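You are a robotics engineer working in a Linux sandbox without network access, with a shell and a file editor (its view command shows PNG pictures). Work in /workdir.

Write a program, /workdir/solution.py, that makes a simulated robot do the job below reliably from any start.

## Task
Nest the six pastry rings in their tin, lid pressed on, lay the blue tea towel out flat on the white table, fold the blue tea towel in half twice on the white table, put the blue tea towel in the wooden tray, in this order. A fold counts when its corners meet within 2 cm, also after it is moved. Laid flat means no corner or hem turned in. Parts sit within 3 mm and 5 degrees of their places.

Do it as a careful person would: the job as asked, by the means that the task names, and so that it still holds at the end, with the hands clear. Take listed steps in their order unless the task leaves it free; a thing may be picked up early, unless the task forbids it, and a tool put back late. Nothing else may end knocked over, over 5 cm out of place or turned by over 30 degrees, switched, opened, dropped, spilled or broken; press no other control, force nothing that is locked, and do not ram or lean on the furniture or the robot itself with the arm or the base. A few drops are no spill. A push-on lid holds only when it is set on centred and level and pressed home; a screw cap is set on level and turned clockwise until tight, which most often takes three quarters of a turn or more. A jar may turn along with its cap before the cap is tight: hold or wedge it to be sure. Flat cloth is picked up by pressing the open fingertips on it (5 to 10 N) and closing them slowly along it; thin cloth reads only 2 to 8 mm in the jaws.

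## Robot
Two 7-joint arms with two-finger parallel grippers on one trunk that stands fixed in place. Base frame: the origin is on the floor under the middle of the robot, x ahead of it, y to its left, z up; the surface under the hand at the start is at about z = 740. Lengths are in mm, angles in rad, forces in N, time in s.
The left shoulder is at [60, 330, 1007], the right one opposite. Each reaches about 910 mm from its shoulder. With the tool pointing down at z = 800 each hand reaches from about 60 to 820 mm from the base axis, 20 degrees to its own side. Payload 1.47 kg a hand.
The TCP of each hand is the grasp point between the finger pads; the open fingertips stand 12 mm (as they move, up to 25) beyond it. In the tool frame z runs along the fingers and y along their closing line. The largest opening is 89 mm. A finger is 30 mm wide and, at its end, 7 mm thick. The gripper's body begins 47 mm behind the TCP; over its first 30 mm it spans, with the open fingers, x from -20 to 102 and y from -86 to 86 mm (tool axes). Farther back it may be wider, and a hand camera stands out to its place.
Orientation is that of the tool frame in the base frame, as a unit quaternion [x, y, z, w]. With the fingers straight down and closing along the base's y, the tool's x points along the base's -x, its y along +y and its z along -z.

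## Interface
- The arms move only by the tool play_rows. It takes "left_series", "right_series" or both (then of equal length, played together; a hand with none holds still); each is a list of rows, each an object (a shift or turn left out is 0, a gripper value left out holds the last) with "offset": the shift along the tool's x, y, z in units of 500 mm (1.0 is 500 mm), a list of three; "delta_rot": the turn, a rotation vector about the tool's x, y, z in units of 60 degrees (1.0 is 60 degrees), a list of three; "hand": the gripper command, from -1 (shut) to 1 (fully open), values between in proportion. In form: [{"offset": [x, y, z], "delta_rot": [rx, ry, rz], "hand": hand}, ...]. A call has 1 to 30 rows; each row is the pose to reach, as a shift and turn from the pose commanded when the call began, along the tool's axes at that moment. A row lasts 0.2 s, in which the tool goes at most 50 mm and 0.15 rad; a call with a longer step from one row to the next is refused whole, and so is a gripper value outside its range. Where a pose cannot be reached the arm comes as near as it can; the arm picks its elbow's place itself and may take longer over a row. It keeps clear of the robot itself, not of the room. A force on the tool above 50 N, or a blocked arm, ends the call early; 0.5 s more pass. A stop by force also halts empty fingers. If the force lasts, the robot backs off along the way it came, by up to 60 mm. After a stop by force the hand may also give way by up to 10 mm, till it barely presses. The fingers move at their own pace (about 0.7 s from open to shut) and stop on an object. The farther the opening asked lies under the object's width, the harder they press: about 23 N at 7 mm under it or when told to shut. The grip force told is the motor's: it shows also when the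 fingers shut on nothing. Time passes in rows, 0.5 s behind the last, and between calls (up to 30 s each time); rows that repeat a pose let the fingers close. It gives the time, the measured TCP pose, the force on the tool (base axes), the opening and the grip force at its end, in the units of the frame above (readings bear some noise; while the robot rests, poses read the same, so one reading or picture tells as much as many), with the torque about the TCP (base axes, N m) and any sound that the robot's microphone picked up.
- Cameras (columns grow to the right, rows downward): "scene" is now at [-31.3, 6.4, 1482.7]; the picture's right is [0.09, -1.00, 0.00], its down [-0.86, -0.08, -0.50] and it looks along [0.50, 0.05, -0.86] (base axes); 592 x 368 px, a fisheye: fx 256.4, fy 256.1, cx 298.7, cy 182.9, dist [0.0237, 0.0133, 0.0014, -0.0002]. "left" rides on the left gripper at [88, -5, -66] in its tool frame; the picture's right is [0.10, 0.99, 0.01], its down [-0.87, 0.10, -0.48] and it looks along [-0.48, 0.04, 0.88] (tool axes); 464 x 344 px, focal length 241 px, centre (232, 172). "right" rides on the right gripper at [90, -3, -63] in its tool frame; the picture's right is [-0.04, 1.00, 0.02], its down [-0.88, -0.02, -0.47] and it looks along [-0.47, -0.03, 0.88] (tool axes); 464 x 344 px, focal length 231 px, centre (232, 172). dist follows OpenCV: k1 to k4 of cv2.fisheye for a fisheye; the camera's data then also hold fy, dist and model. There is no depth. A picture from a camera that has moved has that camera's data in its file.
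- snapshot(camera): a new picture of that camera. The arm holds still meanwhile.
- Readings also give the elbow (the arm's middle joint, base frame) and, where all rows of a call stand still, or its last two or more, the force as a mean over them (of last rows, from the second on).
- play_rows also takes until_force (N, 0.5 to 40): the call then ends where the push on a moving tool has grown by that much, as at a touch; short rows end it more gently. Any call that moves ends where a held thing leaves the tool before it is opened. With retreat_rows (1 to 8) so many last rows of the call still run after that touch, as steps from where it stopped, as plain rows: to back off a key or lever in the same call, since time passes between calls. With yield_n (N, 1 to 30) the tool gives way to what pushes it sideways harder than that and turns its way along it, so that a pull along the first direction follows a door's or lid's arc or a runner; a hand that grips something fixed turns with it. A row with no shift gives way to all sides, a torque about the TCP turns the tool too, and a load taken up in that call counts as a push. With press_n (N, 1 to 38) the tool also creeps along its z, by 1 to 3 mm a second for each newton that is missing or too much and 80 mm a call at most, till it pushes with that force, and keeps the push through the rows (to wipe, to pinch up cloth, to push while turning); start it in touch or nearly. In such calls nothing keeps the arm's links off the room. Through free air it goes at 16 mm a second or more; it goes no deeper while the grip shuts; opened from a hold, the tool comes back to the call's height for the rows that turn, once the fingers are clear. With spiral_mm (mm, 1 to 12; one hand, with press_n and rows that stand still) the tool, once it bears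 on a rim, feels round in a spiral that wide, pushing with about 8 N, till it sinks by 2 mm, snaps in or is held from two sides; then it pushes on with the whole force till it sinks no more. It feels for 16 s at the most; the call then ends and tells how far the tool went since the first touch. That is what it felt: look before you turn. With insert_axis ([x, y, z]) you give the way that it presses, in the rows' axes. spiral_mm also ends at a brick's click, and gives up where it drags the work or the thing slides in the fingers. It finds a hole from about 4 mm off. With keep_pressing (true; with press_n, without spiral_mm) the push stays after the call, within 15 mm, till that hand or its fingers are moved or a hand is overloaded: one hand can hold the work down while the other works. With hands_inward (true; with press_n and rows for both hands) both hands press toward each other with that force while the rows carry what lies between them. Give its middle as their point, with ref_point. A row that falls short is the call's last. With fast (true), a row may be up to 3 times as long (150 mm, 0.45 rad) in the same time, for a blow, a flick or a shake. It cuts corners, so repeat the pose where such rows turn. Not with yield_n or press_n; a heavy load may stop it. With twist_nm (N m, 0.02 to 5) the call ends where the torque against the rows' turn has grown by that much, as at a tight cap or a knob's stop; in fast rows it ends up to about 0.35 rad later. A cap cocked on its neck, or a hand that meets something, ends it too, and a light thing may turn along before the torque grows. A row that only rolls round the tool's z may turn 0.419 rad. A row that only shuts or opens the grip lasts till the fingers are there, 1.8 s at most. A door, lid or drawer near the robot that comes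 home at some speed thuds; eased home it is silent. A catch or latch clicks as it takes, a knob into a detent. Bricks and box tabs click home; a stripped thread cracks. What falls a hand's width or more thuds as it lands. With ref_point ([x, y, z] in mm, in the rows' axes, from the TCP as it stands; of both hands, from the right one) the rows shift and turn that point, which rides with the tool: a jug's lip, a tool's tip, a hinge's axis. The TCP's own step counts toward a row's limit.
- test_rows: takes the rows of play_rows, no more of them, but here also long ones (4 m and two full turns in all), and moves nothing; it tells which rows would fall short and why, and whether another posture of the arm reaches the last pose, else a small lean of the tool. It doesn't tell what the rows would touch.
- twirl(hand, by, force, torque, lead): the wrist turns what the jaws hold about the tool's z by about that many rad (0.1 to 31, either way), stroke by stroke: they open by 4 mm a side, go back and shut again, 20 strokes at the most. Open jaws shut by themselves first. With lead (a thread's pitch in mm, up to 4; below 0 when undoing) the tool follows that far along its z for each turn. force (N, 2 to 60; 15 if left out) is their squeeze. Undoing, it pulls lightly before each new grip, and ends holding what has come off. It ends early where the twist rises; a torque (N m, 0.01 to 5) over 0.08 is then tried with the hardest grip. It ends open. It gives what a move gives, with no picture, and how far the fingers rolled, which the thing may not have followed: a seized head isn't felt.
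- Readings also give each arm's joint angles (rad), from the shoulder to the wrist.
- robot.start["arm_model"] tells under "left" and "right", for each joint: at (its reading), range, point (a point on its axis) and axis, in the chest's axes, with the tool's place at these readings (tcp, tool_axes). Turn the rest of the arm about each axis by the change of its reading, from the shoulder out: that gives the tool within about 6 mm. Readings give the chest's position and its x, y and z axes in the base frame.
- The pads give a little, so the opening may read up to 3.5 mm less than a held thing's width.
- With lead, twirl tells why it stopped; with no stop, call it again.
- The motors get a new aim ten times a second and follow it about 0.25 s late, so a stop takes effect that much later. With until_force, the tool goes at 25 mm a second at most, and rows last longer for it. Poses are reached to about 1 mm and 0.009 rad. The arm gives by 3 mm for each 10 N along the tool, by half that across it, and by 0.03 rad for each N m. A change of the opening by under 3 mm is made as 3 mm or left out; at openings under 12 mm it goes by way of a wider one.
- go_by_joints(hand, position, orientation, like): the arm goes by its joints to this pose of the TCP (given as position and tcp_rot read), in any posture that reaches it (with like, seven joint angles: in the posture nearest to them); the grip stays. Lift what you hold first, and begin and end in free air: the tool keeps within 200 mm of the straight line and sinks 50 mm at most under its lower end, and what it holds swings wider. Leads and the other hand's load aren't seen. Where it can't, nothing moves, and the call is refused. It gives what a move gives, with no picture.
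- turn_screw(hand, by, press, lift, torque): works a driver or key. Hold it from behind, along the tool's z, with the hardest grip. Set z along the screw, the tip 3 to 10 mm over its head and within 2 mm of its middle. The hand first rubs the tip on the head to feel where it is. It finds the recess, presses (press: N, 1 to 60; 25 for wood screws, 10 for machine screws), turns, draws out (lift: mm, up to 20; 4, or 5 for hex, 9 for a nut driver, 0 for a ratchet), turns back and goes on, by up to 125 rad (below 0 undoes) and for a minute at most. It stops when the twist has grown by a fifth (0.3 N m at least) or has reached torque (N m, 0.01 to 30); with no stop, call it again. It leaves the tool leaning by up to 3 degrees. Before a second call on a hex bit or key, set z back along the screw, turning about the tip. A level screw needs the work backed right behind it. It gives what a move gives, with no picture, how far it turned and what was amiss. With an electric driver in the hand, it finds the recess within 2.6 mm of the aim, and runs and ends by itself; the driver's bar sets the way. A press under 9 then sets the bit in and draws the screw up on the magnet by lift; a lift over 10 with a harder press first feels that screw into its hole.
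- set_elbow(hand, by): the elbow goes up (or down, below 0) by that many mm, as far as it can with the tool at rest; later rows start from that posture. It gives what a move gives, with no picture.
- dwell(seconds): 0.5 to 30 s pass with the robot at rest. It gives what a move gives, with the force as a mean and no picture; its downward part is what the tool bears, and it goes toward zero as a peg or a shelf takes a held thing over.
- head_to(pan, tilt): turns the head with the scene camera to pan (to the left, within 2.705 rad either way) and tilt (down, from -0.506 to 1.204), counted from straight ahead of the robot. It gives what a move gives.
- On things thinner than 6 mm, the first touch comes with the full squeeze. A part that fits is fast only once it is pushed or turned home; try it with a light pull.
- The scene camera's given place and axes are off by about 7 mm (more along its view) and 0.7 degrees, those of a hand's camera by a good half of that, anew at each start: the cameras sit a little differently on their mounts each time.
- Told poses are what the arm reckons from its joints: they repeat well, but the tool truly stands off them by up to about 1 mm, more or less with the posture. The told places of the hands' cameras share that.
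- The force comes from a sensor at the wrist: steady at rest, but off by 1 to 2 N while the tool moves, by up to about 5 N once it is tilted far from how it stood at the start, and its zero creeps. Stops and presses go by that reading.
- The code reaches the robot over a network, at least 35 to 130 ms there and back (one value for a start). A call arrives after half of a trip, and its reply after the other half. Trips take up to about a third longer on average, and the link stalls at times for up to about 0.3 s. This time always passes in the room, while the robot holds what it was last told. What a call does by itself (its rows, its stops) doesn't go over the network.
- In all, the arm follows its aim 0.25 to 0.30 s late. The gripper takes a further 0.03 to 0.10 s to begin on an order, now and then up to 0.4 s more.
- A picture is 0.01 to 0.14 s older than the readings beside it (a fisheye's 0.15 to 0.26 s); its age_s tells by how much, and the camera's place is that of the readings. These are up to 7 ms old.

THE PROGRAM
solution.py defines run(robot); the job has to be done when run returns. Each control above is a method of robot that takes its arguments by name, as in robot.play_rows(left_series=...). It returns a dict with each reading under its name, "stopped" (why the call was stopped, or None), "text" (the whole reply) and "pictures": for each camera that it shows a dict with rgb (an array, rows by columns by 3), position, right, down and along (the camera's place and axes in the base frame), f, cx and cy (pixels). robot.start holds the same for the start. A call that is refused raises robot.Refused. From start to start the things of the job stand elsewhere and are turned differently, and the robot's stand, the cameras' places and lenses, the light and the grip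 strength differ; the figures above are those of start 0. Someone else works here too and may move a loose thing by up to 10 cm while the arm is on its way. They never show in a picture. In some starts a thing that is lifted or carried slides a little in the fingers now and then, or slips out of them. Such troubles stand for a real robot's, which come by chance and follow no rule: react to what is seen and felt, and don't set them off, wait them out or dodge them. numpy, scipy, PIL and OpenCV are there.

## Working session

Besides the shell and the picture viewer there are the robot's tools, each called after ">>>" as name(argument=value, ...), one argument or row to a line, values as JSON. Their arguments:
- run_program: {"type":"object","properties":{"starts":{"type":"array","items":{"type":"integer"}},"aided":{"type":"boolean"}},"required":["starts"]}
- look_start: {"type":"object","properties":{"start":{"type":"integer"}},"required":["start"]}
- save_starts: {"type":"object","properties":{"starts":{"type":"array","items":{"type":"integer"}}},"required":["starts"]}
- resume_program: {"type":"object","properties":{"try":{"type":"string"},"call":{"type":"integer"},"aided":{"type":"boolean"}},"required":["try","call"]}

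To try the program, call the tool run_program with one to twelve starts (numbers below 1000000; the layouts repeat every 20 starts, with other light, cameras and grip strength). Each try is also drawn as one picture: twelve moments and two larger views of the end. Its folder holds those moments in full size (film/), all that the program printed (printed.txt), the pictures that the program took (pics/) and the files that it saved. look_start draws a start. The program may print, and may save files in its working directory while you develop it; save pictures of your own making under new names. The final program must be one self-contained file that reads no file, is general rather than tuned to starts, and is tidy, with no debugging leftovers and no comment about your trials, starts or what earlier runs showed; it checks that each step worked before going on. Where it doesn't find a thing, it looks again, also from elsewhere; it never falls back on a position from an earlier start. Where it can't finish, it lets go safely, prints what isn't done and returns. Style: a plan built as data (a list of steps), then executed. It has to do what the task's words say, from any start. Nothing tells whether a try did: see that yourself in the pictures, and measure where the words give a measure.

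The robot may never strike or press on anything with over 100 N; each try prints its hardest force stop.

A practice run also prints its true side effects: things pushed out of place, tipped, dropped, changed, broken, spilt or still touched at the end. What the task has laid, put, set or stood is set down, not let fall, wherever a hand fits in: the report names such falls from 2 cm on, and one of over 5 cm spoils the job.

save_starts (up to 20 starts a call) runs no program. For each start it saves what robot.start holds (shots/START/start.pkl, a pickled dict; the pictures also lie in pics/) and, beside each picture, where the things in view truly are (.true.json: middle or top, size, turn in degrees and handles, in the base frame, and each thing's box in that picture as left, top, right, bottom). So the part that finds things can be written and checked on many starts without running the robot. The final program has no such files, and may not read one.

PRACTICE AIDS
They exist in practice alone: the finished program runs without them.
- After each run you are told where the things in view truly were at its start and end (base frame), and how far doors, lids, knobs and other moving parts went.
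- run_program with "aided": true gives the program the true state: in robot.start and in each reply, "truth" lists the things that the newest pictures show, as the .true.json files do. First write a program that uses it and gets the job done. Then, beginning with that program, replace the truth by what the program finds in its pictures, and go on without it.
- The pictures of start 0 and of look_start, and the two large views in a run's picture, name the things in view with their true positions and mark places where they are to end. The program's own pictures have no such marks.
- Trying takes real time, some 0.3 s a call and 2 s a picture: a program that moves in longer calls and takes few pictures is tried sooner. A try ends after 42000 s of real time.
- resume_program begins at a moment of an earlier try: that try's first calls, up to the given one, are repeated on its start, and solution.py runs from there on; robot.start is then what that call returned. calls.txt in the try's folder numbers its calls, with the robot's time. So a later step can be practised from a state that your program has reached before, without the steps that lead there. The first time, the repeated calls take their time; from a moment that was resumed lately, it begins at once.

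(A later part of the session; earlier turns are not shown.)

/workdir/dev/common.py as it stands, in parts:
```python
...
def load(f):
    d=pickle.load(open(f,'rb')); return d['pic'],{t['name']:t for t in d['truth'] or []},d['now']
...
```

```bash
cd /workdir && cat src/60_tin.py src/32_scene.py
```

```text
# ---------------------------------------------------------------- the rings and the lid

GRIP_DEPTH = 9.0
CARRY = 45.0  # a carried part's lower edge, over the table
AHEAD = 50.0  # the TCP stands this far beyond a part that its camera looks at
TIN_YAW = np.pi / 2
CENTRED = 1.6


class TinWork:
    """Nests the rings and closes the tin. The left hand does it; the right one hands over far parts."""

    def __init__(self, bench):
        self.bench, self.rig = bench, bench.rig
        self.tin = None
        self.hollow = np.zeros(2)  # the innermost ring's centre, from the tin's

    def grip_yaw(self, hand, part):
        """The yaw at which the fingers, and the camera's view, are freest of the part's neighbours."""
        half = grip_radius(part.radius)
        fingers = [(x, side * (half + y)) for x in (-15, 0, 15) for y in (2, 10, 22) for side in (1, -1)]
        yaws = np.array(yaw_choices(hand, part.centre, self.rig.aim[hand][3], np.pi / 12))
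        room = self.bench.room([Frame(part.centre, yaw).place(fingers + [(-half - 30, 0)]) for yaw in yaws], part)
        room = np.minimum(room, 12)
        return yaws[np.argmax(room.min(axis=1) + room.mean(axis=1) - np.abs(yaws - self.rig.aim[hand][3]))]

    def inspect(self, part):
        """Look at a part from close by: the part as it is now, and the hand that stands over it."""
        bench = self.bench
        for _ in range(3):
            near = distance(part.centre, SHOULDER["left"]) < EASY_REACH or part.centre[1] > 0
            hand = "left" if near or part.radius == TIN_RADIUS else "right"
            yaw = TIN_YAW if part.radius == TIN_RADIUS else self.grip_yaw(hand, part)
            bench.park(OTHER[hand])
            bench.travel({hand: reaching(hand, part.centre + 0.7 * AHEAD * heading(yaw), bench.z + 90, yaw)}, opening=OPEN)
            expected = part
            seen = spot_parts(self.rig.look(hand), Grid.around(expected.centre, 150, 0.7), bench.z)
            part = min(seen, key=lambda other: distance(other.centre, expected.centre), default=None)
            bench.parts = distinct(seen + [old for old in bench.parts if distance(old.centre, expected.centre) > 55])
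            if part is None or distance(part.centre, expected.centre) > 40:
                break
            if distance(part.centre, expected.centre) < 8 and part.radius == expected.radius and part in bench.parts:
                return part, hand
        return None, None

    def locate(self, radius):
        """The part with this radius, and the hand over it; the table is searched again if it has gone."""
        bench = self.bench
        for depths in (None, *SWEEPS):
            if depths:
                bench.park(*HANDS)
                bench.note(bench.sweep(depths))
            tried = []
            for _ in range(4):
                likely = [part for part in bench.parts if abs(part.radius - radius) < 5
                          and (part.radius == LID_RADIUS) == (radius == LID_RADIUS)
                          and all(distance(part.centre, place) > 15 for place in tried)]
                if likely:
                    best = max(likely, key=lambda part: part.score - 0.15 * abs(part.radius - radius))
                    tried.append(best.centre)
                    part, hand = self.inspect(best)
                    if part and part.radius == radius:
                        return part, hand
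        raise Stuck("a part was not found")

    def holding(self, hand, radius):
        return -4.5 < self.rig.opening(hand) - 2 * grip_radius(radius) < 2.5

    def grip_pose(self, radius, xy, lift, yaw):
        """The pose that holds a part with its lower edge this far over the table."""
        top = KNOB_TOP if radius == LID_RADIUS else RING_HEIGHT
        return tips_at(xy, self.bench.z + lift + top - GRIP_DEPTH, yaw, opening=2 * grip_radius(radius))

    def pick(self, hand, part):
        rig, width = self.rig, 2 * grip_radius(part.radius)
        grip = self.grip_pose(part.radius, part.centre, 0, rig.aim[hand][3])
        rig.go(hand, shifted(grip, z=60), shifted(grip, z=GRIP_DEPTH + 16), step=25, opening=width + 13)
        if not rig.go(hand, grip, step=5, until_force=6):
            raise Stuck("the fingers met something beside a part")
        rig.grip([hand], width - 8)
        if not self.holding(hand, part.radius):
            rig.grip([hand], width + 13)
        rig.go(hand, shifted(grip, z=CARRY), step=20)
        if not self.holding(hand, part.radius):
            raise Stuck("a part was not in the grip")

    def carry(self, hand, part, xy, yaw):
        """Carry a part low over the table, round the cloths and away from the edge."""
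        bench, start, goal = self.bench, self.rig.aim[hand], self.grip_pose(part.radius, xy, CARRY, yaw)
        bends = Grid.around((start + goal) / 2, 180, 30).xy.reshape(-1, 2)
        ways = np.concatenate([np.linspace(start[:2], bends, 15), np.linspace(bends, goal[:2], 15)])
        gaps = bench.grid.sample(ndimage.distance_transform_edt(~bench.cloth) * bench.grid.cell, ways)
        crowded = np.maximum(part.radius + 25 - np.minimum(gaps, bench.table.local(ways)[..., 0]), 0).sum(axis=0)
        bend = (start + goal) / 2
        bend[:2] = bends[np.argmin(crowded + np.linalg.norm(np.diff(ways, axis=0), axis=-1).sum(axis=0))]
        arrived = self.rig.go(hand, bend, goal, step=30, hold=1)
        part.centre = self.rig.position(hand)[:2]
        if not (arrived and self.holding(hand, part.radius)):
            raise Stuck("a part did not arrive in the grip")

    def set_down(self, hand, part):
        rig, spot = self.rig, self.bench.bare_spot(part.centre)
        self.carry(hand, part, spot, SIDE[hand] * np.pi / 2)
        rig.shift([hand], z=-CARRY - 1, step=4, until_force=3)
        rig.grip([hand], 2 * grip_radius(part.radius) + 13)
        rig.shift([hand], z=60)

    def fetch(self, radius):
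        """Bring a part over the tin in the left hand."""
        self.tin = self.tin or self.locate(TIN_RADIUS)[0]
        part, hand = self.locate(radius)
        self.pick(hand, part)
        if hand == "right":
            self.set_down(hand, part)
            return self.fetch(radius)
        self.carry(hand, part, self.tin.centre + AHEAD * heading(TIN_YAW), TIN_YAW)
        centre, score = trace_tin(self.rig.look(hand), self.tin.centre, self.bench.z, 4.0)
        if score < 0.33:
            self.set_down(hand, part)
            raise Stuck("the tin was no longer in its place")
        self.tin.centre = centre
        return part

    def lower_into_tin(self, part, entry, seat, lift, slack):
        """Let a part in at one place and down to another; if it jams, put it back on the table."""
        rig = self.rig
        over, inside, down = (self.grip_pose(part.radius, xy, height, TIN_YAW) for xy, height in
                              ((entry, TIN_HEIGHT + 5), (entry, max(lift, RING_HEIGHT - 2)), (seat, lift)))
        rig.go("left", shifted(over, z=3), step=25)
        rig.follow("left", 0.0)
        rig.go("left", over, inside, down, step=3, until_force=4)
        if not self.holding("left", part.radius):
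            raise Stuck("a part left the grip over the tin")
        if rig.position("left")[2] > down[2] + slack:
            rig.go("left", shifted(over, z=3), step=20)
            self.set_down("left", part)
            raise Stuck("a part did not go into its place")
        self.bench.parts.remove(part)

    def look_at_tin(self):
        place = self.tin.centre + AHEAD * heading(TIN_YAW)
        self.rig.go("left", shifted(self.rig.aim["left"], z=20), pose(place, self.bench.z + 95, TIN_YAW), step=30, hold=1)
        return self.rig.look("left")

    def measure_nested(self, radius):
        """Whether this ring is the innermost one on the tin's floor; notes where it stands."""
        view = self.look_at_tin()
        self.tin.centre, _ = trace_tin(view, self.tin.centre, self.bench.z, 5.0)
        traces = {size: trace_nested(view, self.tin.centre, size, self.bench.z + TIN_FLOOR)
                  for size in RING_RADII if 0 <= size - radius < 5}
        centre, score = traces[radius]
        nested = score >= max(0.17, *(other for _, other in traces.values()))
        if nested:
            self.hollow = centre - self.tin.centre
        return nested

    def centre_ring(self, radius, overshoot):
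        """Dip a corner of the shut fingers into the innermost ring and push it to the middle."""
        tilt, depth, ahead = 0.75, 3.0, heading(TIN_YAW)
        section = Frame(np.zeros(2), TIN_YAW).place(rectangle((2 * depth, 2 * FINGER_THICKNESS)))
        push = -unit(self.hollow)
        reach = overshoot + min(np.sqrt((corner @ push) ** 2 + (radius - WALL) ** 2 - corner @ corner) - corner @ push
                                for corner in section)

        def corner_at(offset, z):
            middle = self.tin.centre + offset + FINGER_WIDTH / 2 * np.cos(tilt) * -ahead
            top = self.bench.z + TIN_FLOOR + RING_HEIGHT
            return tips_at(middle, top + z + FINGER_WIDTH / 2 * np.sin(tilt), TIN_YAW, -tilt * ahead)

        self.rig.go("left", corner_at(self.hollow, 25), corner_at(self.hollow, 8), opening=0)
        self.rig.follow("left", 0.0)
        self.rig.go("left", corner_at(self.hollow, -depth), corner_at(reach * push, -depth), step=2, until_force=4)
        self.rig.go("left", corner_at((reach - 1) * push, 25), step=15)

    def nest(self, radius):
        if self.tin is None:
            self.tin, _ = self.locate(TIN_RADIUS)
            nested = self.measure_nested(radius)
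        else:
            nested = False
        if not nested:
            ring = self.fetch(radius)
            entry = self.tin.centre + self.hollow
            seat = entry - self.hollow * min(1.0, 1.0 / (np.linalg.norm(self.hollow) + 1e-9))
            fits = np.hypot(radius + 3.5 + FINGER_THICKNESS, FINGER_WIDTH / 2) < TIN_RADIUS - WALL
            tips = 1.0 + (TIN_FLOOR + RING_HEIGHT if fits else TIN_HEIGHT)
            self.lower_into_tin(ring, entry, seat, tips + GRIP_DEPTH - RING_HEIGHT, 8.0)
            self.rig.grip(["left"], 2 * radius + 5)
        for overshoot in (0.6, 1.1, 1.6, 1.0):
            if not self.measure_nested(radius):
                raise Stuck("the ring does not stand in the tin")
            if np.linalg.norm(self.hollow) < CENTRED:
                return
            self.centre_ring(radius, overshoot)
        raise Stuck("the ring stays off centre")

    def close(self):
        rig, lid = self.rig, self.fetch(LID_RADIUS)
        self.lower_into_tin(lid, self.tin.centre, self.tin.centre, LID_SEAT, 4.0)
        for force in (14, 22, 30, 38, 38):
            rig.shift(["left"], hold=7, press_n=force)
            if "snap" in rig.now["text"]:
                break
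        else:
            rig.shift(["left"], z=20, step=10)
            self.bench.parts.append(lid)
            self.set_down("left", lid)
            raise Stuck("the lid did not snap on")
        self.bench.tin = self.tin
        rig.grip(["left"], 45)
        rig.shift(["left"], z=60)

    def let_go(self):
        """Set down what a hand still holds, and forget where the tin stood."""
        self.tin = None
        for hand in HANDS:
            if self.rig.now[f"{hand}_grasp_force"] > 5 and self.rig.opening(hand) > 10:
                self.rig.shift([hand], z=40)
                self.set_down(hand, Part(self.rig.position(hand)[:2], self.rig.opening(hand) / 2, 0.0))


def grip_radius(radius):
    return KNOB_RADIUS if radius == LID_RADIUS else radius


# ---------------------------------------------------------------- the table and the tray


@dataclass
class Frame:
    """A place on the table with a direction; local coordinates run ahead and to the left."""
    origin: np.ndarray
    yaw: float

    @property
    def axes(self):
        return heading(self.yaw + np.array([0, np.pi / 2]))

    def place(self, local):
        return self.origin + np.asarray(local, float) @ self.axes

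    def local(self, xy):
        return (np.asarray(xy, float)[..., :2] - self.origin) @ self.axes.T


def rectangle(size):
    """Corners about the origin, counter-clockwise from the near right one."""
    return np.array([(-1, -1), (1, -1), (1, 1), (-1, 1)]) * np.asarray(size) / 2


def find_front_edge(views, z):
    """The table's frame: its origin lies on the front edge, straight ahead of the robot."""
    depths, across = np.arange(170.0, 450.0, 2.0), np.arange(-260.0, 400.0, 6.0)
    yaws = np.radians(np.arange(-14, 14.1, 0.25))
    rise = np.zeros((len(yaws), len(depths)))
    for row, yaw in zip(rise, yaws):
        points = at(depths[:, None, None] * [1, 0] + across[:, None] * heading(yaw + np.pi / 2), z)
        for colours, seen in (view.sample(points) for view in views):
            slope = ndimage.gaussian_filter1d(brightness(colours), 1.5, axis=0, order=1)
            row += (np.tanh(30 * slope) * seen).sum(axis=1)
    yaw, depth = np.unravel_index(rise.argmax(), rise.shape)
    return Frame(np.array([depths[depth], 0.0]), yaws[yaw])


def find_tray(view, z, guesses):
    """The tray's frame, by laying its outline on the picture near the guesses, and how well it fits."""
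    red, blue = view.tints()
    wood = (red - blue - brightness(view.rgb)).astype(np.float32)
    corners = rectangle(TRAY_SIZE)
    sides = np.linspace(corners, np.roll(corners, -1, axis=0), 14)[1:-1].reshape(-1, 2)
    normals = np.tile([(0, -1), (1, 0), (0, 1), (-1, 0)], (12, 1))

    def fit(values, band):
        spin = np.exp(1j * values[:, 2:])
        points, outward = (np.stack([(part @ [1, 1j] * spin).real, (part @ [1, 1j] * spin).imag], axis=-1)
                           for part in (sides, normals))
        points = points + values[:, None, :2]
        height = z + TRAY_HEIGHT * (((points - view.position[:2]) * outward).sum(axis=-1) > 0)
        (inner, seen), (outer, _) = (view.sample(at(points + way * outward, height), wood) for way in (-band, band))
        return (np.tanh(2.5 * (inner - outer)) * seen).mean(axis=1)

    values = np.array([[*guess.origin, guess.yaw] for guess in guesses])
    steps = np.mgrid[-2:3, -2:3, -2:3].reshape(3, -1).T * [1, 1, 1 / 150]
    for band in (14.0, 8.0, 5.0, 3.0):
        values = (values[np.argsort(-fit(values, 1.7 * band))[:4], None] + 0.6 * band * steps).reshape(-1, 3)
    scores = fit(values, 4.0)
    return Frame(values[scores.argmax(), :2], values[scores.argmax(), 2]), float(scores.max())
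```

```bash
cd /workdir && cat dev/y_base.py dev/lim.py dev/y6.py dev/yr.py dev/mk.sh dev/mkres.sh dev/lg.sh dev/pm.py dev/top.py dev/common.py; nproc; free -g
```

```text
import inspect as _insp, traceback
def _fmt(x):
    if isinstance(x,Part): return 'Part(%s r%.0f %.2f)'%(r1(x.centre),x.radius,x.score)
    if isinstance(x,Tip): return 'Tip(%s to%.0f a%.2f)'%(r1(x.place),np.degrees(bearing(x.inward)),x.angle)
    if isinstance(x,Sheet): return 'Sheet(%s sides%s flaw%.1f)'%(x.corners.astype(int).tolist(),np.linalg.norm(x.corners-np.roll(x.corners,-1,0),axis=1).astype(int).tolist(),x.flaw)
    if isinstance(x,Frame): return 'Frame(%s %.1f)'%(r1(x.origin),np.degrees(x.yaw))
    if isinstance(x,np.ndarray): return str(r1(x)) if x.size<13 else 'array%s'%(x.shape,)
    if isinstance(x,(float,np.floating)): return '%.2f'%x
    if isinstance(x,(tuple,list)): return '('+', '.join(map(_fmt,x[:12]))+')'
    if isinstance(x,dict): return '{'+', '.join(k+':'+_fmt(v) for k,v in x.items())+'}'
    if isinstance(x,(View,Grid)) or hasattr(x,'rig'): return '.'
    return str(x)[:300]
def traced(f,name,after=None):
    def w(*a,**k):
        old=STATE['tag']; STATE['tag']=name
        try: r=f(*a,**k)
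        finally: STATE['tag']=old
        log('<',name,_fmt(a),'->',_fmt(r),after(*a) if after else ''); return r
    return w
def trace(cls,*names,after=None):
    for n in names:
        if cls is None: globals()[n]=traced(globals()[n],n,after)
        else: setattr(cls,n,traced(getattr(cls,n),n,after))
def tintruth(*a):
    if 'ring tin' not in TRUTH: return ''
    c=np.array(TRUTH['ring tin']['centre'])
    return 'TRUE tin %s '%c[:2]+' '.join('%s%s/%s'%(k[:7],(np.array(t['centre'])-c).astype(int),t.get('tilt')) for k,t in TRUTH.items() if ('pastry' in k or 'lid' in k) and distance(t['centre'][:2],c[:2])<45)
trace(Bench,'touch_table','find_tray','note','calibrate',after=lambda b,*a:_fmt((b.z,b.table,b.tray,b.parts)))
trace(TinWork,'inspect','pick','set_down','centre_ring','lower_into_tin')
trace(TinWork,'measure_nested','fetch',after=lambda t,*a:_fmt((t.tin,t.hollow))+tintruth())
trace(None,'trace_nested')
def _tw(*a):
    t=TRUTH.get('blue tea towel'); return 'TOWEL %s open %s'%(np.array(t['own_corners']).astype(int).tolist(),t['lies_open']) if t else ''
trace(TowelWork,*[n for n in vars(TowelWork) if n.startswith(('take_','open_','lay_','fold','put_','check','hang','sheet'))],after=_tw)
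trace(None,'fit_sheet',after=_tw)
trace(Hands,'stretch','gather','scoop',after=lambda h,*a:_fmt([h.rig.opening(k) for k in HANDS]))
def save_state(b):
    log('STATE',STATE['calls'],repr(dict(z=float(b.z),table=(b.table.origin.tolist(),float(b.table.yaw)),tray=(b.tray.origin.tolist(),float(b.tray.yaw)),tin=b.tin.centre.tolist(),mount={h:m.tolist() for h,m in b.rig.mount.items()},white={h:m.tolist() for h,m in b.rig.white.items()})))
def load_state(b,s):
    b.z=s['z']; b.table=Frame(np.array(s['table'][0]),s['table'][1]); b.tray=Frame(np.array(s['tray'][0]),s['tray'][1]); b.tin=Part(np.array(s['tin']),TIN_RADIUS,1); b.rig.mount={h:np.array(m) for h,m in s['mount'].items()}; b.rig.white={h:np.array(m) for h,m in s['white'].items()}
LIMIT_MIN=22
# full plan with logging and a wall-clock limit
T0=time.time(); LIMIT=LIMIT_MIN*60
_succ=succeeds; _mk=make_plan; B=[]
class TimeUp(Exception): pass
def make_plan(b): B.append(b); return _mk(b)
def succeeds(step,action):
    b=B[0]
    if action is step.work:
        if time.time()-T0>LIMIT and 'flat' in step.name: raise TimeUp
        if 'flat' in step.name and len(B)==1: B.append(0); save_state(b)
        log('STEP',step.name,'call',STATE['calls'],'min %.0f'%((time.time()-T0)/60))
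    try:
        if action: action()
    except Stuck as e:
        log('STUCK',e); print(step.name+':',str(e)[-70:]); return False
    return True
def _after(name,cams):
    f=getattr(TowelWork,name)
    def w(self,*a):
        r=f(self,*a)
        for c in cams: snap(self.rig,c,'after_'+name)
        towel(name); return r
    setattr(TowelWork,name,w)
_after('lay_flat',HANDS)
_run=run
def run(robot):
    try: _run(robot)
    except TimeUp: print('time up')
def run(robot):
    begin(robot); b=Bench(robot); w=TowelWork(b); load_state(b,{'z': 738.3413601349979, 'table': ([290.0, 0.0], -0.12217304763960307), 'tray': ([405.78507003639976, -582.848254770644], -0.18744640137963142), 'tin': [552.0771941587909, 29.04551106178255], 'mount': {'left': [-2.8470358618110163, 1.3106393851253246, -4.588009653864498, -0.0013976840568259282, -0.004808547359927301, -0.003029852037931464], 'right': [1.1099704644452495, -0.37537103536923744, 7.83296623641255, -0.0019375140874223252, -0.003304308809340014, -0.0029374706773365065]}, 'white': {'left': [176.0, 143.0, 134.0], 'right': [157.0, 142.0, 127.5]}}); save_state(b)
    try:
        for n,f in list(enumerate((w.open_out,w.lay_flat,lambda:w.fold(0),lambda:w.fold(1),w.put_away,w.check_put_away)))[1:5+1]:
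            f(); snap(b.rig,'scene','after%d'%n); towel('after%d call %d'%(n,STATE['calls']))
    except Stuck as e: log('STUCK',e); print('STUCK',e); snap(b.rig,'scene','stuck'); towel('stuck')
#!/bin/bash
# usage: mk.sh experiment.py  -> solution.py = src + helpers + experiment
cd /workdir; cat src/*.py dev/x_base.py "$@" > solution.py; python3 -m py_compile solution.py
#!/bin/bash
# mkres.sh rundir first last : solution that loads the state of that run and does cloth stages first..last
cd /workdir
S=$(grep -h '^STATE' $1/log.txt | tail -1 | cut -d' ' -f3-)
cat > dev/yr.py <<F
def run(robot):
    begin(robot); b=Bench(robot); w=TowelWork(b); load_state(b,$S); save_state(b)
    try:
        for n,f in list(enumerate((w.open_out,w.lay_flat,lambda:w.fold(0),lambda:w.fold(1),w.put_away,w.check_put_away)))[$2:$3+1]:
            f(); snap(b.rig,'scene','after%d'%n); towel('after%d call %d'%(n,STATE['calls']))
    except Stuck as e: log('STUCK',e); print('STUCK',e); snap(b.rig,'scene','stuck'); towel('stuck')
F
bash dev/mk.sh dev/y_base.py dev/yr.py
#!/bin/bash
for d in "$@"; do echo == $d; sed -n '/^STATE/,$p' $d/log.txt | grep -v -E "^  #|^STATE|^< (take_tip|take_any|take_low|take_cor|open|lay|fold|sheet|put|check|hang )" | sed -E 's/\(\., //; s/ -> None//; s/ +/ /g; s/, /,/g; s/ \{\}$//; /^< (hanging|take_next)/s/TOWEL.*//; s/\(array\([0-9,]*\),[-0-9.]*\) -> //' | cut -c1-230; done
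import sys, cv2, numpy as np, pickle
# usage: pm.py out scale cols pkl-files...
out,sc,cols=sys.argv[1],float(sys.argv[2]),int(sys.argv[3])
ims=[]
for f in sys.argv[4:]:
    im=pickle.load(open(f,'rb'))['pic']['rgb'][:,:,::-1]; im=cv2.resize(im,None,fx=sc,fy=sc,interpolation=cv2.INTER_CUBIC if sc>1 else cv2.INTER_AREA)
    cv2.putText(im,f.split('/')[-1][5:-4],(4,14),0,0.45,(0,255,255),1); ims.append(im)
H=max(i.shape[0] for i in ims);W=max(i.shape[1] for i in ims)
ims=[cv2.copyMakeBorder(i,0,H-i.shape[0],0,W-i.shape[1],0) for i in ims]
while len(ims)%cols: ims.append(np.zeros_like(ims[0]))
cv2.imwrite(out,np.vstack([np.hstack(ims[j:j+cols]) for j in range(0,len(ims),cols)]))
exec(open('/workdir/dev/common.py').read())
# usage: top.py Z cx cy half cell cols pkls
Z,cx,cy,half,cell,cols=map(float,sys.argv[1:7]); ims=[]
for f in sys.argv[7:]:
    d=pickle.load(open(f,'rb')); v=View(d['pic'],d.get('mount')); G=Grid.around((cx,cy),half,cell)
    im,seen=v.sample(at(G.xy,Z)); im=np.clip(im*1.4*seen[...,None],0,255).astype(np.uint8).copy()
    for t in d['truth'] or []:
        if 'towel' in t['name']:
            for c in t['own_corners']:
                i=G.index(v.on_plane(v.project(np.array(c)),Z)); cv2.circle(im,(int(i[1]),int(i[0])),2,(255,0,0),-1)
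    ims.append(im)
show(ims,int(cols),labels=[f.split('snap_')[1] for f in sys.argv[7:]])
import sys,glob,pickle,json,time
for _f in sorted(glob.glob('/workdir/src/*.py')): exec(compile(open(_f).read(),_f,'exec'))
def shot(i):
    s=pickle.load(open(f'/workdir/shots/{i}/start.pkl','rb')); th={}
    for c in ('scene','left','right'):
        for t in json.load(open(f'/workdir/shots/{i}/pics/000_{c}.true.json'))['things']: th[t['name']]=t
    return s,th
def load(f):
    d=pickle.load(open(f,'rb')); return d['pic'],{t['name']:t for t in d['truth'] or []},d['now']
def show(ims,cols,out='/workdir/view/a.png',sc=1,labels=None,flip=True):
    o=[]
    for k,im in enumerate(ims):
        im=np.clip(im,0,255).astype(np.uint8)
        if im.ndim==2: im=np.dstack([im]*3)
        if flip: im=im[::-1,::-1]
        im=cv2.resize(np.ascontiguousarray(im[:,:,::-1]),None,fx=sc,fy=sc,interpolation=cv2.INTER_AREA if sc<1 else cv2.INTER_CUBIC)
        if labels is not None: cv2.putText(im,str(labels[k]),(4,14),0,0.45,(0,255,255),1)
        o.append(im)
    H=max(i.shape[0] for i in o);W=max(i.shape[1] for i in o)
    o=[cv2.copyMakeBorder(i,0,H-i.shape[0],0,W-i.shape[1],0) for i in o]
    while len(o)%cols: o.append(np.zeros_like(o[0]))
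    cv2.imwrite(out,np.vstack([np.hstack(o[j:j+cols]) for j in range(0,len(o),cols)]))
def alltruth(d):
    t={}
    for f in sorted(glob.glob(d+'/snap*.pkl'))[:13][::-1]: t.update(load(f)[1])
    return t
def mk(f):
    d=pickle.load(open(f,'rb')); n=d['now']; cam=f.split('snap_')[1].split('_')[1]; v=View(d['pic'],d.get('mount')); v.white=d.get('white')
    if cam!='scene': v.hide_gripper(np.array(n[cam+'_position']),Rotation.from_quat(n[cam+'_tcp_rot']).as_matrix(),n[cam+'_gripper_width'],1.5 if d.get('mount') is not None else 6)
    return v,{t['name']:t for t in d['truth'] or []},n
2
               total        used        free      shared  buff/cache   available
Mem:               3           0           3           0           0           3
Swap:              0           0           0
```

```bash
cd /workdir && cat dev/x_base.py; python3 - <<'E'
import pickle
s=pickle.load(open('shots/0/start.pkl','rb'))
print(s.keys())
import pprint
pprint.pprint(s['arm_model'],width=200)
E
```

```text
# ---- experiment helpers (never in the final program)
import time, pickle
LOG=open('log.txt','w')
def log(*a): print(*a,file=LOG,flush=True)
def r1(a): return np.round(np.asarray(a,float),1).tolist()
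TRUTH={}
_call=Rig.call
STATE=dict(n=0,calls=0,tag='')
def call(self,control,**kw):
    t=time.time(); r=_call(self,control,**kw); STATE['calls']+=1
    for th in (r.get('truth') or []): TRUTH[th['name']]=th
    if control=='snapshot':
        STATE['n']+=1
        pickle.dump(dict(pic=r['pictures'][kw['camera']],truth=r.get('truth'),mount=self.mount.get(kw['camera']),white=self.white.get(kw['camera']),now={k:v for k,v in self.now.items() if k not in('pictures','truth')}),open('snap_%03d_%s_%s.pkl'%(STATE['n'],kw['camera'],STATE['tag']),'wb'))
        log('  #%d snap %d %s'%(STATE['calls'],STATE['n'],kw['camera']))
    elif 'left_position' in r:
        hs=[h for h in HANDS if h+'_series' in kw or kw.get('hand')==h]
        log('  #%d'%STATE['calls'],control[:4],len(kw.get(hs[0]+'_series',[])) if hs else '',{k:v for k,v in kw.items() if 'series' not in k and k not in('like','orientation')} or '','t=%.0f real %.1f'%(r['time'],time.time()-t),(r['stopped'] or '')[-110:-40],'REACH '+r['text'][max(0,r['text'].find('out of reach')-40):][:230] if 'out of reach' in r['text'] else '','HEARD '+r['text'].split('heard')[1][:20] if 'heard' in r['text'] else '',*[(h[0],r1(r[h+'_position']),r[h+'_contact_force'],r[h+'_gripper_width']) for h in hs])
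    return r
Rig.call=call
def snap(g,cam,tag=''):
    STATE['tag']=tag; v=g.look(cam); STATE['tag']=''; return v
def towel(tag=''):
    t=TRUTH['blue tea towel']; c=np.array(t['own_corners'])
    log('TOWEL',tag,c.astype(int).tolist(),'open',t['lies_open'],'top',t['top_z'],'sides',[int(distance(c[i],c[(i+1)%4])) for i in range(4)],{k:v for k,v in t.items() if k not in('name','centre','corners','own_corners','lies_open','top_z','box')})
    return c
def begin(robot):
    for th in (robot.start.get('truth') or []): TRUTH[th['name']]=th
    return Rig(robot)
_paths=Rig.paths
def paths(self,goals,step,hold=0):
    P=_paths(self,goals,step,hold); n=len(next(iter(P.values())))
    Q={h:P.get(h,[self.aim[h]]*n) for h in HANDS}
    c=min(clearance(a,b) for a,b in zip(Q['left'],Q['right'])); sl=min(arm_slack(h,t) for h in P for t in P[h])
    if c<25 or sl<-6: log('  ! clearance %.0f slack %.0f'%(c,sl))
    return P
Rig.paths=paths
dict_keys(['stopped', 'text', 'time', 'left_position', 'left_tcp_rot', 'left_contact_force', 'left_wrist_torque', 'left_gripper_width', 'left_grasp_force', 'left_joint angles', 'left_elbow', 'right_position', 'right_tcp_rot', 'right_contact_force', 'right_wrist_torque', 'right_gripper_width', 'right_grasp_force', 'right_joint angles', 'right_elbow', 'chest position', 'chest axes', 'head pan, tilt', 'pictures', 'arm_model'])
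{'left': {'at': [1.40516, -0.83636, -0.74421, 2.12005, -0.53041, 1.68686, -2.35672],
          'axis': [[0.0, 0.0, -1.0], [0.9863, 0.1648, 0.0], [0.1223, -0.732, -0.6702], [0.6507, 0.5691, -0.5028], [-0.7031, 0.7016, -0.1157], [0.7064, 0.7078, -0.0003], [0.0003, 0.0002, 1.0]],
          'point': [[60.0, 330.0, 0.0], [60.0, 330.0, 0.0], [24.2, 544.5, 196.4], [63.5, 524.8, 225.0], [326.5, 317.7, 331.1], [326.5, 317.7, 331.1], [380.3, 264.0, 234.1]],
          'range': [[-3.05433, 3.05433], [-2.02458, 2.05949], [-3.05433, 3.05433], [-0.05236, 3.15905], [-3.05433, 3.05433], [-1.65806, 3.10669], [-3.05433, 3.05433]],
          'slides': [False, False, False, False, False, False, False],
          'tcp': [380.3, 264.0, 84.3],
          'tool_axes': [[-1.0, -0.0004, 0.0003], [-0.0004, 1.0, -0.0002], [-0.0003, -0.0002, -1.0]]},
 'right': {'at': [0.40317, -0.01344, 0.07138, 1.83347, 0.00122, 1.32191, -2.66634],
           'axis': [[0.0, 0.0, 1.0], [-0.3924, 0.9198, 0.0], [-0.0123, -0.0053, 0.9999], [-0.4569, 0.8895, -0.001], [0.8621, 0.4426, -0.2467], [-0.4567, 0.8896, 0.0002], [-0.0005, 0.0, -1.0]],
           'point': [[60.0, -330.0, 0.0], [60.0, -330.0, 0.0], [56.4, -331.5, 293.0], [103.1, -307.6, 293.7], [415.3, -147.2, 284.3], [415.3, -147.2, 284.3], [482.9, -112.5, 187.3]],
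           'range': [[-3.05433, 3.05433], [-2.02458, 2.05949], [-3.05433, 3.05433], [-0.05236, 3.15905], [-3.05433, 3.05433], [-1.65806, 3.10669], [-3.05433, 3.05433]],
           'slides': [False, False, False, False, False, False, False],
           'tcp': [482.8, -112.5, 37.5],
           'tool_axes': [[-1.0, 0.0009, 0.0005], [0.0009, 1.0, 0.0], [-0.0005, 0.0, -1.0]]}}
```

```bash
cd /workdir && ls runs/036_start5 | head -8; ls runs/036_start5/film; grep -n -i "joint" runs/036_start5/log.txt | cut -c1-400 | head -5; bash dev/lg.sh runs/036_start18 | grep -v -E "out of reach|clear" | cut -c1-200 | head -50
```

```text
calls.txt
film
film.png
log.txt
pics
printed.txt
snap_001_scene_.pkl
snap_002_scene_find_tray.pkl
00_0s.png
01_31s.png
02_61s.png
03_100s.png
04_126s.png
05_180s.png
06_227s.png
07_302s.png
08_360s.png
09_461s.png
10_542s.png
11_625s.png
290:right hand out of reach, approached as far as the arm can: row 5 (row 5: joint 1 at its end (1 is at the shoulder); short by 23.0 mm and 0.052 rad)
291:right joints allow a turn about the tool's z of: [2.0  ('r', [508.0, -5.1, 1262.6], [0.3, -0.3, -0.6], 6.0)
314:right hand out of reach, approached as far as the arm can: row 6 (row 6: joint 1 at its end (1 is at the shoulder); short by 18.0 mm and 0.052 rad)
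315:right joints allow a turn about the tool's z of: [2.9  ('r', [508.3, -2.1, 1251.3], [0.5, 0.0, -1.1], 1.6)
338:right hand out of reach, approached as far as the arm can: row 4 (row 4: joint 1 at its end (1 is at the shoulder); short by 8.0 mm and 0.017 rad)
== runs/036_start18
STEP lay the towel out flat call 153 min 4
< scoop {right:Tip([480.1,-122.1] to101 a1.81)},{right:-2.96},52) (88.80,3.30)
< hanging_length left) -> 451.00 
< scoop {left:Tip([332.1,131.1] to-91 a0.80)},{left:3.12},52) (2.30,3.30)
< stretch 600) -> 444.50 (2.30,3.30)
< scoop {right:Tip([382.3,92.3] to-6 a1.55)},{right:-4.81},52) (2.30,2.30)
< take_next_corner right) -> True 
< stretch 345.00) -> 291.16 (2.30,2.30)
< take_short_edge [507.1,-1.7]) -> (285.16,(3,3)) TOWEL [[432,167,1241],[455,-121,1220],[483,-194,799],[432,127,774]] open 0.09
< scoop {left:Tip([564.4,151.0] to-131 a1.62),right:Tip([578.8,-175.9] to137 a1.57)},{left:2.43,right:-2.33},42) (2.30,2.00)
< stretch 345.00) -> 278.84 (2.30,2.00)
TOWEL lay_flat [[293,180,737],[322,-149,737],[782,-118,737],[758,201,737]] open 0.98 top 748.0 sides [330,461,319,465]
< fit_sheet Sheet([[321,-148],[786,-114],[765,209],[294,185]] sides[466,324,472,334] flaw10.5) TOWEL [[293,180,737],[322,-149,737],[787,-118,737],[765,207,737]] open 0.99
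STEP fold the towel in half call 215 min 12
< fit_sheet Sheet([[321,-147],[787,-114],[765,209],[295,185]] sides[466,325,471,333] flaw10.1) TOWEL [[293,180,737],[322,-149,737],[787,-118,737],[765,207,737]] open 0.99
< gather {left:([528.5,181.1],1.64,[0.0,-0.0]),right:([550.3,-115.6],-1.50,[-0.0,0.0])},46) (2.30,2.30)
< fit_sheet Sheet([[368,-159],[601,-133],[571,192],[337,180]] sides[234,326,234,341] flaw9.2) TOWEL [[341,177,744],[369,-151,738],[375,-162,739],[343,170,741]] open 0.51
STEP fold the towel in half again call 230 min 14
< fit_sheet Sheet([[367,-159],[599,-133],[572,192],[337,180]] sides[233,326,234,341] flaw10.1) TOWEL [[341,177,744],[369,-151,738],[375,-162,739],[343,170,741]] open 0.51
< gather {left:([375.9,9.3],3.22,[0.4,0.0]),right:([573.4,25.7],-3.06,[-0.0,-0.0])},46) (2.30,4.00)
< fit_sheet Sheet([[365,-111],[531,-83],[508,140],[274,117]] sides[167,224,235,246] flaw73.7) TOWEL [[360,138,737],[346,119,737],[390,-65,737],[401,45,744]] open 0.27
STUCK the towel does not lie squarely folded
< fit_sheet Sheet([[363,-112],[529,-82],[507,139],[279,118]] sides[168,223,229,246] flaw70.1) TOWEL [[360,138,737],[346,119,737],[390,-65,737],[401,45,744]] open 0.27
STUCK the towel does not lie squarely folded
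< fit_sheet Sheet([[360,-111],[525,-85],[503,140],[275,118]] sides[166,227,229,244] flaw73.3) TOWEL [[360,138,737],[346,119,737],[390,-65,737],[401,45,744]] open 0.27
STUCK the towel does not lie flat
STEP lay the towel out flat call 252 min 16
< scoop {right:Tip([348.1,128.5] to-44 a1.63)},{right:-2.35},52) (88.80,2.60)
< hanging_length left) -> 469.00 
< scoop {left:Tip([437.2,69.6] to-123 a1.70)},{left:2.57},52) (2.30,2.60)
< stretch 600) -> 428.35 (2.30,2.60)
< take_next_corner right) -> False 
< hanging_length right) -> 460.00 
< scoop {right:Tip([417.6,-102.9] to72 a1.70)},{right:-3.46},52) (2.30,2.60)
< stretch 600) -> 463.78 (2.30,2.60)
< take_next_corner left) -> False 
< hanging_length left) -> 520.00 
< scoop {left:Tip([413.7,106.6] to-101 a1.90)},{left:2.94},52) (2.30,2.30)
< stretch 600) -> 488.98 (2.30,2.30)
< scoop {right:Tip([435.5,142.9] to-7 a1.62)},{right:-4.84},52) (2.30,2.00)
< take_next_corner right) -> True 
< stretch 345.00) -> 216.69 (2.60,2.00)
< stretch 345.00) -> 202.29 (2.30,2.00)
right joints allow a turn about the tool's z of: [1.047,-5.236]
chest posit ('r',[453.2,-77.5,1279.0],[-0.4,-0.3,-0.6],2.0)
STUCK an arm did not get to its place
```

```bash
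cd /workdir && python3 - <<'E'
import pickle,glob,numpy as np
for r in ('036_start5','036_start18'):
  print(r)
  fs=sorted(glob.glob(f'runs/{r}/snap*.pkl'))
  for f in fs[:3]+fs[38:62]:
    n=pickle.load(open(f,'rb'))['now']
    print(f.split('snap_')[1][:24].ljust(24),*[ (np.array(n[h+'_position']).astype(int).tolist(),np.round(n[h+'_joint angles'],1).tolist()) for h in('left','right')])
E
sed -n 283,292p runs/036_start5/log.txt | cut -c1-330
```

```text
036_start5
001_scene_.pkl           ([250, 480, 1080], [0.1, -1.0, -0.4, 2.4, -0.4, 1.7, -1.7]) ([249, -480, 1080], [0.3, -1.0, -0.5, 2.3, -0.4, 1.8, -1.6])
002_scene_find_tray.pkl  ([250, 480, 1080], [0.1, -1.0, -0.4, 2.4, -0.4, 1.7, -1.7]) ([249, -480, 1080], [0.3, -1.0, -0.5, 2.3, -0.4, 1.8, -1.6])
003_right_find_tray.pkl  ([250, 480, 1080], [0.1, -1.0, -0.4, 2.4, -0.4, 1.7, -1.7]) ([564, -461, 1023], [0.6, 0.3, -1.0, 1.7, 0.2, 1.3, -1.9])
039_left_inspect.pkl     ([494, -12, 852], [-0.0, 0.6, 0.8, 1.8, -0.5, 1.0, -0.6]) ([249, -479, 1080], [1.3, -1.6, -0.5, 2.2, -0.8, 2.4, -0.8])
040_left_inspect.pkl     ([638, 153, 851], [-0.3, 0.7, 0.7, 1.6, -0.5, 1.1, -1.0]) ([249, -479, 1080], [1.3, -1.6, -0.5, 2.2, -0.8, 2.4, -0.8])
041_left_measure_nested. ([637, 168, 832], [-0.3, 0.7, 0.7, 1.6, -0.5, 1.0, -1.0]) ([249, -479, 1080], [1.3, -1.6, -0.5, 2.2, -0.8, 2.4, -0.8])
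042_left_inspect.pkl     ([593, 107, 851], [-0.3, 0.7, 0.9, 1.7, -0.6, 1.0, -1.3]) ([249, -479, 1080], [1.3, -1.6, -0.5, 2.2, -0.8, 2.4, -0.8])
043_left_inspect.pkl     ([567, 67, 852], [-0.2, 0.6, 0.9, 1.7, -0.6, 1.0, -1.3]) ([249, -479, 1080], [1.3, -1.6, -0.5, 2.2, -0.8, 2.4, -0.8])
044_left_fetch.pkl       ([638, 168, 828], [-0.3, 0.7, 0.7, 1.6, -0.5, 1.0, -1.0]) ([249, -479, 1080], [1.3, -1.6, -0.5, 2.2, -0.8, 2.4, -0.8])
045_left_measure_nested. ([638, 167, 832], [-0.3, 0.7, 0.7, 1.6, -0.5, 1.0, -1.0]) ([249, -479, 1080], [1.3, -1.6, -0.5, 2.2, -0.8, 2.4, -0.8])
046_left_inspect.pkl     ([455, 311, 851], [-0.9, -0.1, 0.9, 2.5, 0.1, 0.7, -1.6]) ([249, -479, 1080], [1.3, -1.6, -0.5, 2.2, -0.8, 2.4, -0.8])
047_left_fetch.pkl       ([638, 167, 826], [-0.3, 0.7, 0.7, 1.6, -0.5, 1.0, -1.0]) ([249, -479, 1080], [1.3, -1.6, -0.5, 2.2, -0.8, 2.4, -0.8])
048_scene_open_out.pkl   ([251, 481, 1078], [-0.9, -0.8, 0.1, 2.4, 0.1, 1.6, -2.4]) ([249, -479, 1080], [1.3, -1.6, -0.5, 2.2, -0.8, 2.4, -0.8])
049_right_take_any_tip.p ([251, 482, 1078], [-0.9, -0.8, 0.1, 2.4, 0.1, 1.6, -2.4]) ([613, -100, 1123], [3.0, -0.9, -1.6, 0.8, -1.0, 2.0, -0.8])
050_right_take_tip.pkl   ([251, 481, 1078], [-0.9, -0.8, 0.1, 2.4, 0.1, 1.6, -2.4]) ([546, -305, 886], [1.9, -0.9, -1.6, 2.0, -1.0, 1.3, 1.0])
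051_left_hanging_length. ([530, 231, 999], [-1.8, -0.4, 1.6, 1.9, 0.9, 1.5, 1.0]) ([501, -34, 1360], [2.9, -0.4, -1.6, 0.8, -0.7, 1.8, 0.8])
052_scene_open_out.pkl   ([250, 480, 1080], [-0.8, -0.8, 0.1, 2.4, 0.1, 1.6, -2.3]) ([249, -479, 1079], [1.2, -1.5, -0.6, 2.2, -0.7, 2.3, -1.0])
053_right_take_any_tip.p ([250, 480, 1080], [-0.8, -0.8, 0.1, 2.4, 0.1, 1.6, -2.3]) ([647, -44, 1121], [3.1, -0.9, -1.8, 0.8, -1.0, 1.7, -0.8])
054_right_take_tip.pkl   ([250, 480, 1080], [-0.8, -0.8, 0.1, 2.4, 0.1, 1.6, -2.3]) ([446, -95, 886], [2.3, -0.8, -1.5, 2.2, -0.9, 1.2, 0.1])
055_left_hanging_length. ([530, 232, 999], [-1.8, -0.4, 1.6, 1.9, 0.9, 1.5, 1.0]) ([501, -34, 1358], [2.9, -0.4, -1.6, 0.8, -0.7, 1.8, -0.1])
056_scene_open_out.pkl   ([250, 479, 1080], [-0.8, -0.8, 0.1, 2.4, 0.1, 1.6, -2.3]) ([251, -479, 1083], [1.0, -1.4, -0.6, 2.2, -0.7, 2.2, -1.1])
057_right_take_any_tip.p ([249, 479, 1080], [-0.8, -0.8, 0.1, 2.4, 0.1, 1.6, -2.3]) ([684, -44, 1116], [3.1, -1.0, -1.6, 0.8, -1.2, 1.7, -0.8])
058_right_take_tip.pkl   ([249, 479, 1080], [-0.8, -0.8, 0.1, 2.4, 0.1, 1.6, -2.3]) ([580, 11, 887], [2.9, -1.1, -1.8, 1.4, -1.1, 1.5, 0.7])
059_left_hanging_length. ([534, 233, 999], [-1.9, -0.4, 1.7, 1.9, 0.9, 1.5, 1.0]) ([504, -33, 1359], [3.0, -0.5, -1.5, 0.7, -0.9, 1.9, 0.6])
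060_scene_open_out.pkl   ([250, 480, 1080], [-0.8, -0.8, 0.1, 2.4, 0.1, 1.6, -2.3]) ([251, -481, 1082], [1.1, -1.5, -0.6, 2.2, -0.7, 2.2, -1.0])
061_right_take_any_tip.p ([250, 479, 1080], [-0.8, -0.8, 0.1, 2.4, 0.1, 1.6, -2.3]) ([652, -77, 1119], [3.0, -0.8, -1.8, 0.8, -0.9, 1.7, -0.8])
062_right_take_tip.pkl   ([250, 479, 1080], [-0.8, -0.8, 0.1, 2.4, 0.1, 1.6, -2.3]) ([468, -126, 886], [2.2, -0.8, -1.5, 2.2, -0.9, 1.2, -0.1])
036_start18
001_scene_.pkl           ([249, 480, 1080], [-0.3, -0.8, -0.2, 2.4, -0.2, 1.6, -2.0]) ([249, -480, 1080], [-0.1, -0.9, -0.3, 2.4, -0.2, 1.6, -1.9])
002_scene_find_tray.pkl  ([249, 480, 1080], [-0.3, -0.8, -0.2, 2.4, -0.2, 1.6, -2.0]) ([249, -480, 1080], [-0.1, -0.9, -0.3, 2.4, -0.2, 1.6, -1.9])
003_right_find_tray.pkl  ([249, 479, 1080], [-0.3, -0.8, -0.2, 2.4, -0.2, 1.6, -2.0]) ([456, -300, 1024], [0.1, -0.3, -0.0, 2.2, -0.0, 1.3, -1.6])
039_left_inspect.pkl     ([304, -11, 850], [-0.7, -0.6, 1.6, 2.3, 0.8, 1.0, -0.9]) ([249, -480, 1080], [0.1, -0.9, -0.4, 2.4, -0.3, 1.7, -1.8])
040_left_fetch.pkl       ([481, 328, 826], [-1.8, -0.4, 1.8, 2.4, 0.5, 0.8, -1.9]) ([249, -480, 1080], [0.1, -0.9, -0.4, 2.4, -0.3, 1.7, -1.8])
041_left_measure_nested. ([479, 328, 830], [-1.8, -0.3, 1.8, 2.4, 0.5, 0.8, -1.9]) ([249, -480, 1080], [0.1, -0.9, -0.4, 2.4, -0.3, 1.7, -1.8])
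042_left_inspect.pkl     ([360, 259, 850], [-0.8, -0.7, 1.1, 2.7, 0.8, 0.9, -1.9]) ([249, -480, 1080], [0.1, -0.9, -0.4, 2.4, -0.3, 1.7, -1.8])
043_left_inspect.pkl     ([480, 314, 849], [-1.6, -0.3, 1.6, 2.4, 0.5, 0.8, -1.9]) ([249, -480, 1080], [0.1, -0.9, -0.4, 2.4, -0.3, 1.7, -1.8])
044_left_inspect.pkl     ([357, 260, 849], [-0.8, -0.7, 1.1, 2.7, 0.7, 0.9, -1.9]) ([249, -480, 1080], [0.1, -0.9, -0.4, 2.4, -0.3, 1.7, -1.8])
045_left_inspect.pkl     ([343, 310, 849], [-0.8, -0.7, 0.9, 2.8, 0.7, 0.9, -2.0]) ([249, -480, 1080], [0.1, -0.9, -0.4, 2.4, -0.3, 1.7, -1.8])
046_left_fetch.pkl       ([480, 328, 825], [-1.8, -0.3, 1.8, 2.4, 0.4, 0.7, -1.9]) ([249, -480, 1080], [0.1, -0.9, -0.4, 2.4, -0.3, 1.7, -1.8])
047_scene_open_out.pkl   ([249, 480, 1079], [-1.1, -0.8, 0.2, 2.4, 0.2, 1.6, -2.5]) ([249, -480, 1080], [0.1, -0.9, -0.4, 2.4, -0.3, 1.7, -1.8])
048_right_take_any_tip.p ([249, 480, 1079], [-1.1, -0.8, 0.2, 2.4, 0.2, 1.6, -2.5]) ([505, 71, 1119], [0.6, 0.5, 0.3, 0.9, -0.2, 1.7, -0.8])
049_right_take_tip.pkl   ([249, 479, 1079], [-1.1, -0.8, 0.2, 2.4, 0.2, 1.6, -2.5]) ([482, -148, 885], [0.3, 0.1, 0.1, 2.2, -0.0, 0.9, 0.4])
050_left_hanging_length. ([372, 377, 995], [-1.9, -0.9, 1.0, 2.3, 1.0, 2.0, 0.5]) ([387, 105, 1356], [0.6, 0.2, 0.4, 0.8, -0.1, 1.6, 0.8])
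051_left_take_lowest_cor ([395, 133, 1009], [-1.4, -1.5, 0.9, 2.1, 1.1, 2.1, 1.2]) ([425, -214, 995], [0.3, -0.3, 0.0, 2.3, 0.0, 1.2, 0.1])
052_left_take_tip.pkl    ([323, 131, 884], [-0.2, -0.5, 0.9, 2.6, 0.5, 0.9, 0.2]) ([425, -214, 996], [0.3, -0.3, 0.0, 2.3, 0.0, 1.2, 0.1])
053_right_take_next_corn ([588, 208, 875], [-0.3, 0.4, 0.6, 1.9, -0.3, 1.0, 0.4]) ([487, -58, 1029], [0.5, 0.1, 0.1, 1.7, -0.0, 1.3, 0.5])
054_right_take_tip.pkl   ([589, 208, 875], [-0.3, 0.4, 0.6, 1.9, -0.3, 1.0, 0.4]) ([384, 100, 884], [0.8, 0.3, 0.1, 1.9, -0.1, 0.9, 2.6])
055_left_lay_flat.pkl    ([473, 153, 958], [0.1, -0.1, 0.2, 2.3, 0.4, 0.9, -1.5]) ([497, -112, 958], [0.4, 0.0, -0.1, 2.1, 0.4, 1.0, -1.6])
056_right_lay_flat.pkl   ([473, 153, 958], [0.1, -0.1, 0.2, 2.3, 0.4, 0.9, -1.5]) ([497, -112, 958], [0.4, 0.0, -0.1, 2.1, 0.4, 1.0, -1.6])
057_left_after_lay_flat. ([732, 179, 808], [0.4, 0.7, -0.2, 1.6, -0.1, 0.4, -0.3]) ([756, -92, 810], [0.6, 0.9, -0.3, 1.4, 0.2, 0.5, -0.6])
058_right_after_lay_flat ([732, 179, 808], [0.4, 0.7, -0.2, 1.6, -0.1, 0.4, -0.3]) ([756, -92, 810], [0.6, 0.9, -0.3, 1.4, 0.2, 0.5, -0.6])
059_left_sheet.pkl       ([523, 158, 1018], [0.0, -0.0, 0.2, 2.0, 0.4, 1.1, -1.4]) ([546, -107, 1016], [0.3, 0.1, -0.0, 1.8, 0.4, 1.2, -1.5])
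060_right_sheet.pkl      ([523, 158, 1018], [0.0, -0.0, 0.2, 2.0, 0.4, 1.1, -1.4]) ([546, -107, 1016], [0.3, 0.1, -0.0, 1.8, 0.4, 1.2, -1.5])
061_left_sheet.pkl       ([523, 158, 1018], [0.0, -0.0, 0.2, 2.0, 0.4, 1.1, -1.4]) ([547, -107, 1016], [0.3, 0.1, -0.0, 1.8, 0.4, 1.2, -1.5])
062_right_sheet.pkl      ([523, 158, 1018], [0.0, -0.0, 0.2, 2.0, 0.4, 1.1, -1.4]) ([547, -107, 1016], [0.3, 0.1, -0.0, 1.8, 0.4, 1.2, -1.5])
< take_tip (., right, Tip([554.4, -308.3] to76 a1.43), -3.14) -> None TOWEL [[694, -71, 738], [699, -165, 738], [485, -218, 738], [677, -152, 763]] open 0.16
< take_any_tip (., [614.5, -172.8]) -> None TOWEL [[694, -71, 738], [699, -165, 738], [485, -218, 738], [677, -152, 763]] open 0.16
  #194 play 22  t=302 real 24.0    ('r', [501.3, -35.2, 1359.9], [0.6, 0.4, -0.4], 6.0)
  #195 play 26  t=307 real 26.2    ('l', [530.7, 231.9, 999.6], [-0.8, 0.2, 0.6], 88.9)
  #196 snap 51 left
< hanging_length (., left) -> 415.00 TOWEL [[478, 23, 889], [594, -9, 922], [463, -6, 1289], [535, -86, 1216]] open 0.09
  #197 play 25  t=309 real 6.8  REACH bow: [229.1, -291.1, 1249.0]
right hand out of reach, approached as far as the arm can: row 5 (row 5: joint 1 at its end (1 is at the shoulder); short by 23.0 mm and 0.052 rad)
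right joints allow a turn about the tool's z of: [2.0  ('r', [508.0, -5.1, 1262.6], [0.3, -0.3, -0.6], 6.0)
STUCK an arm did not get to its place
```

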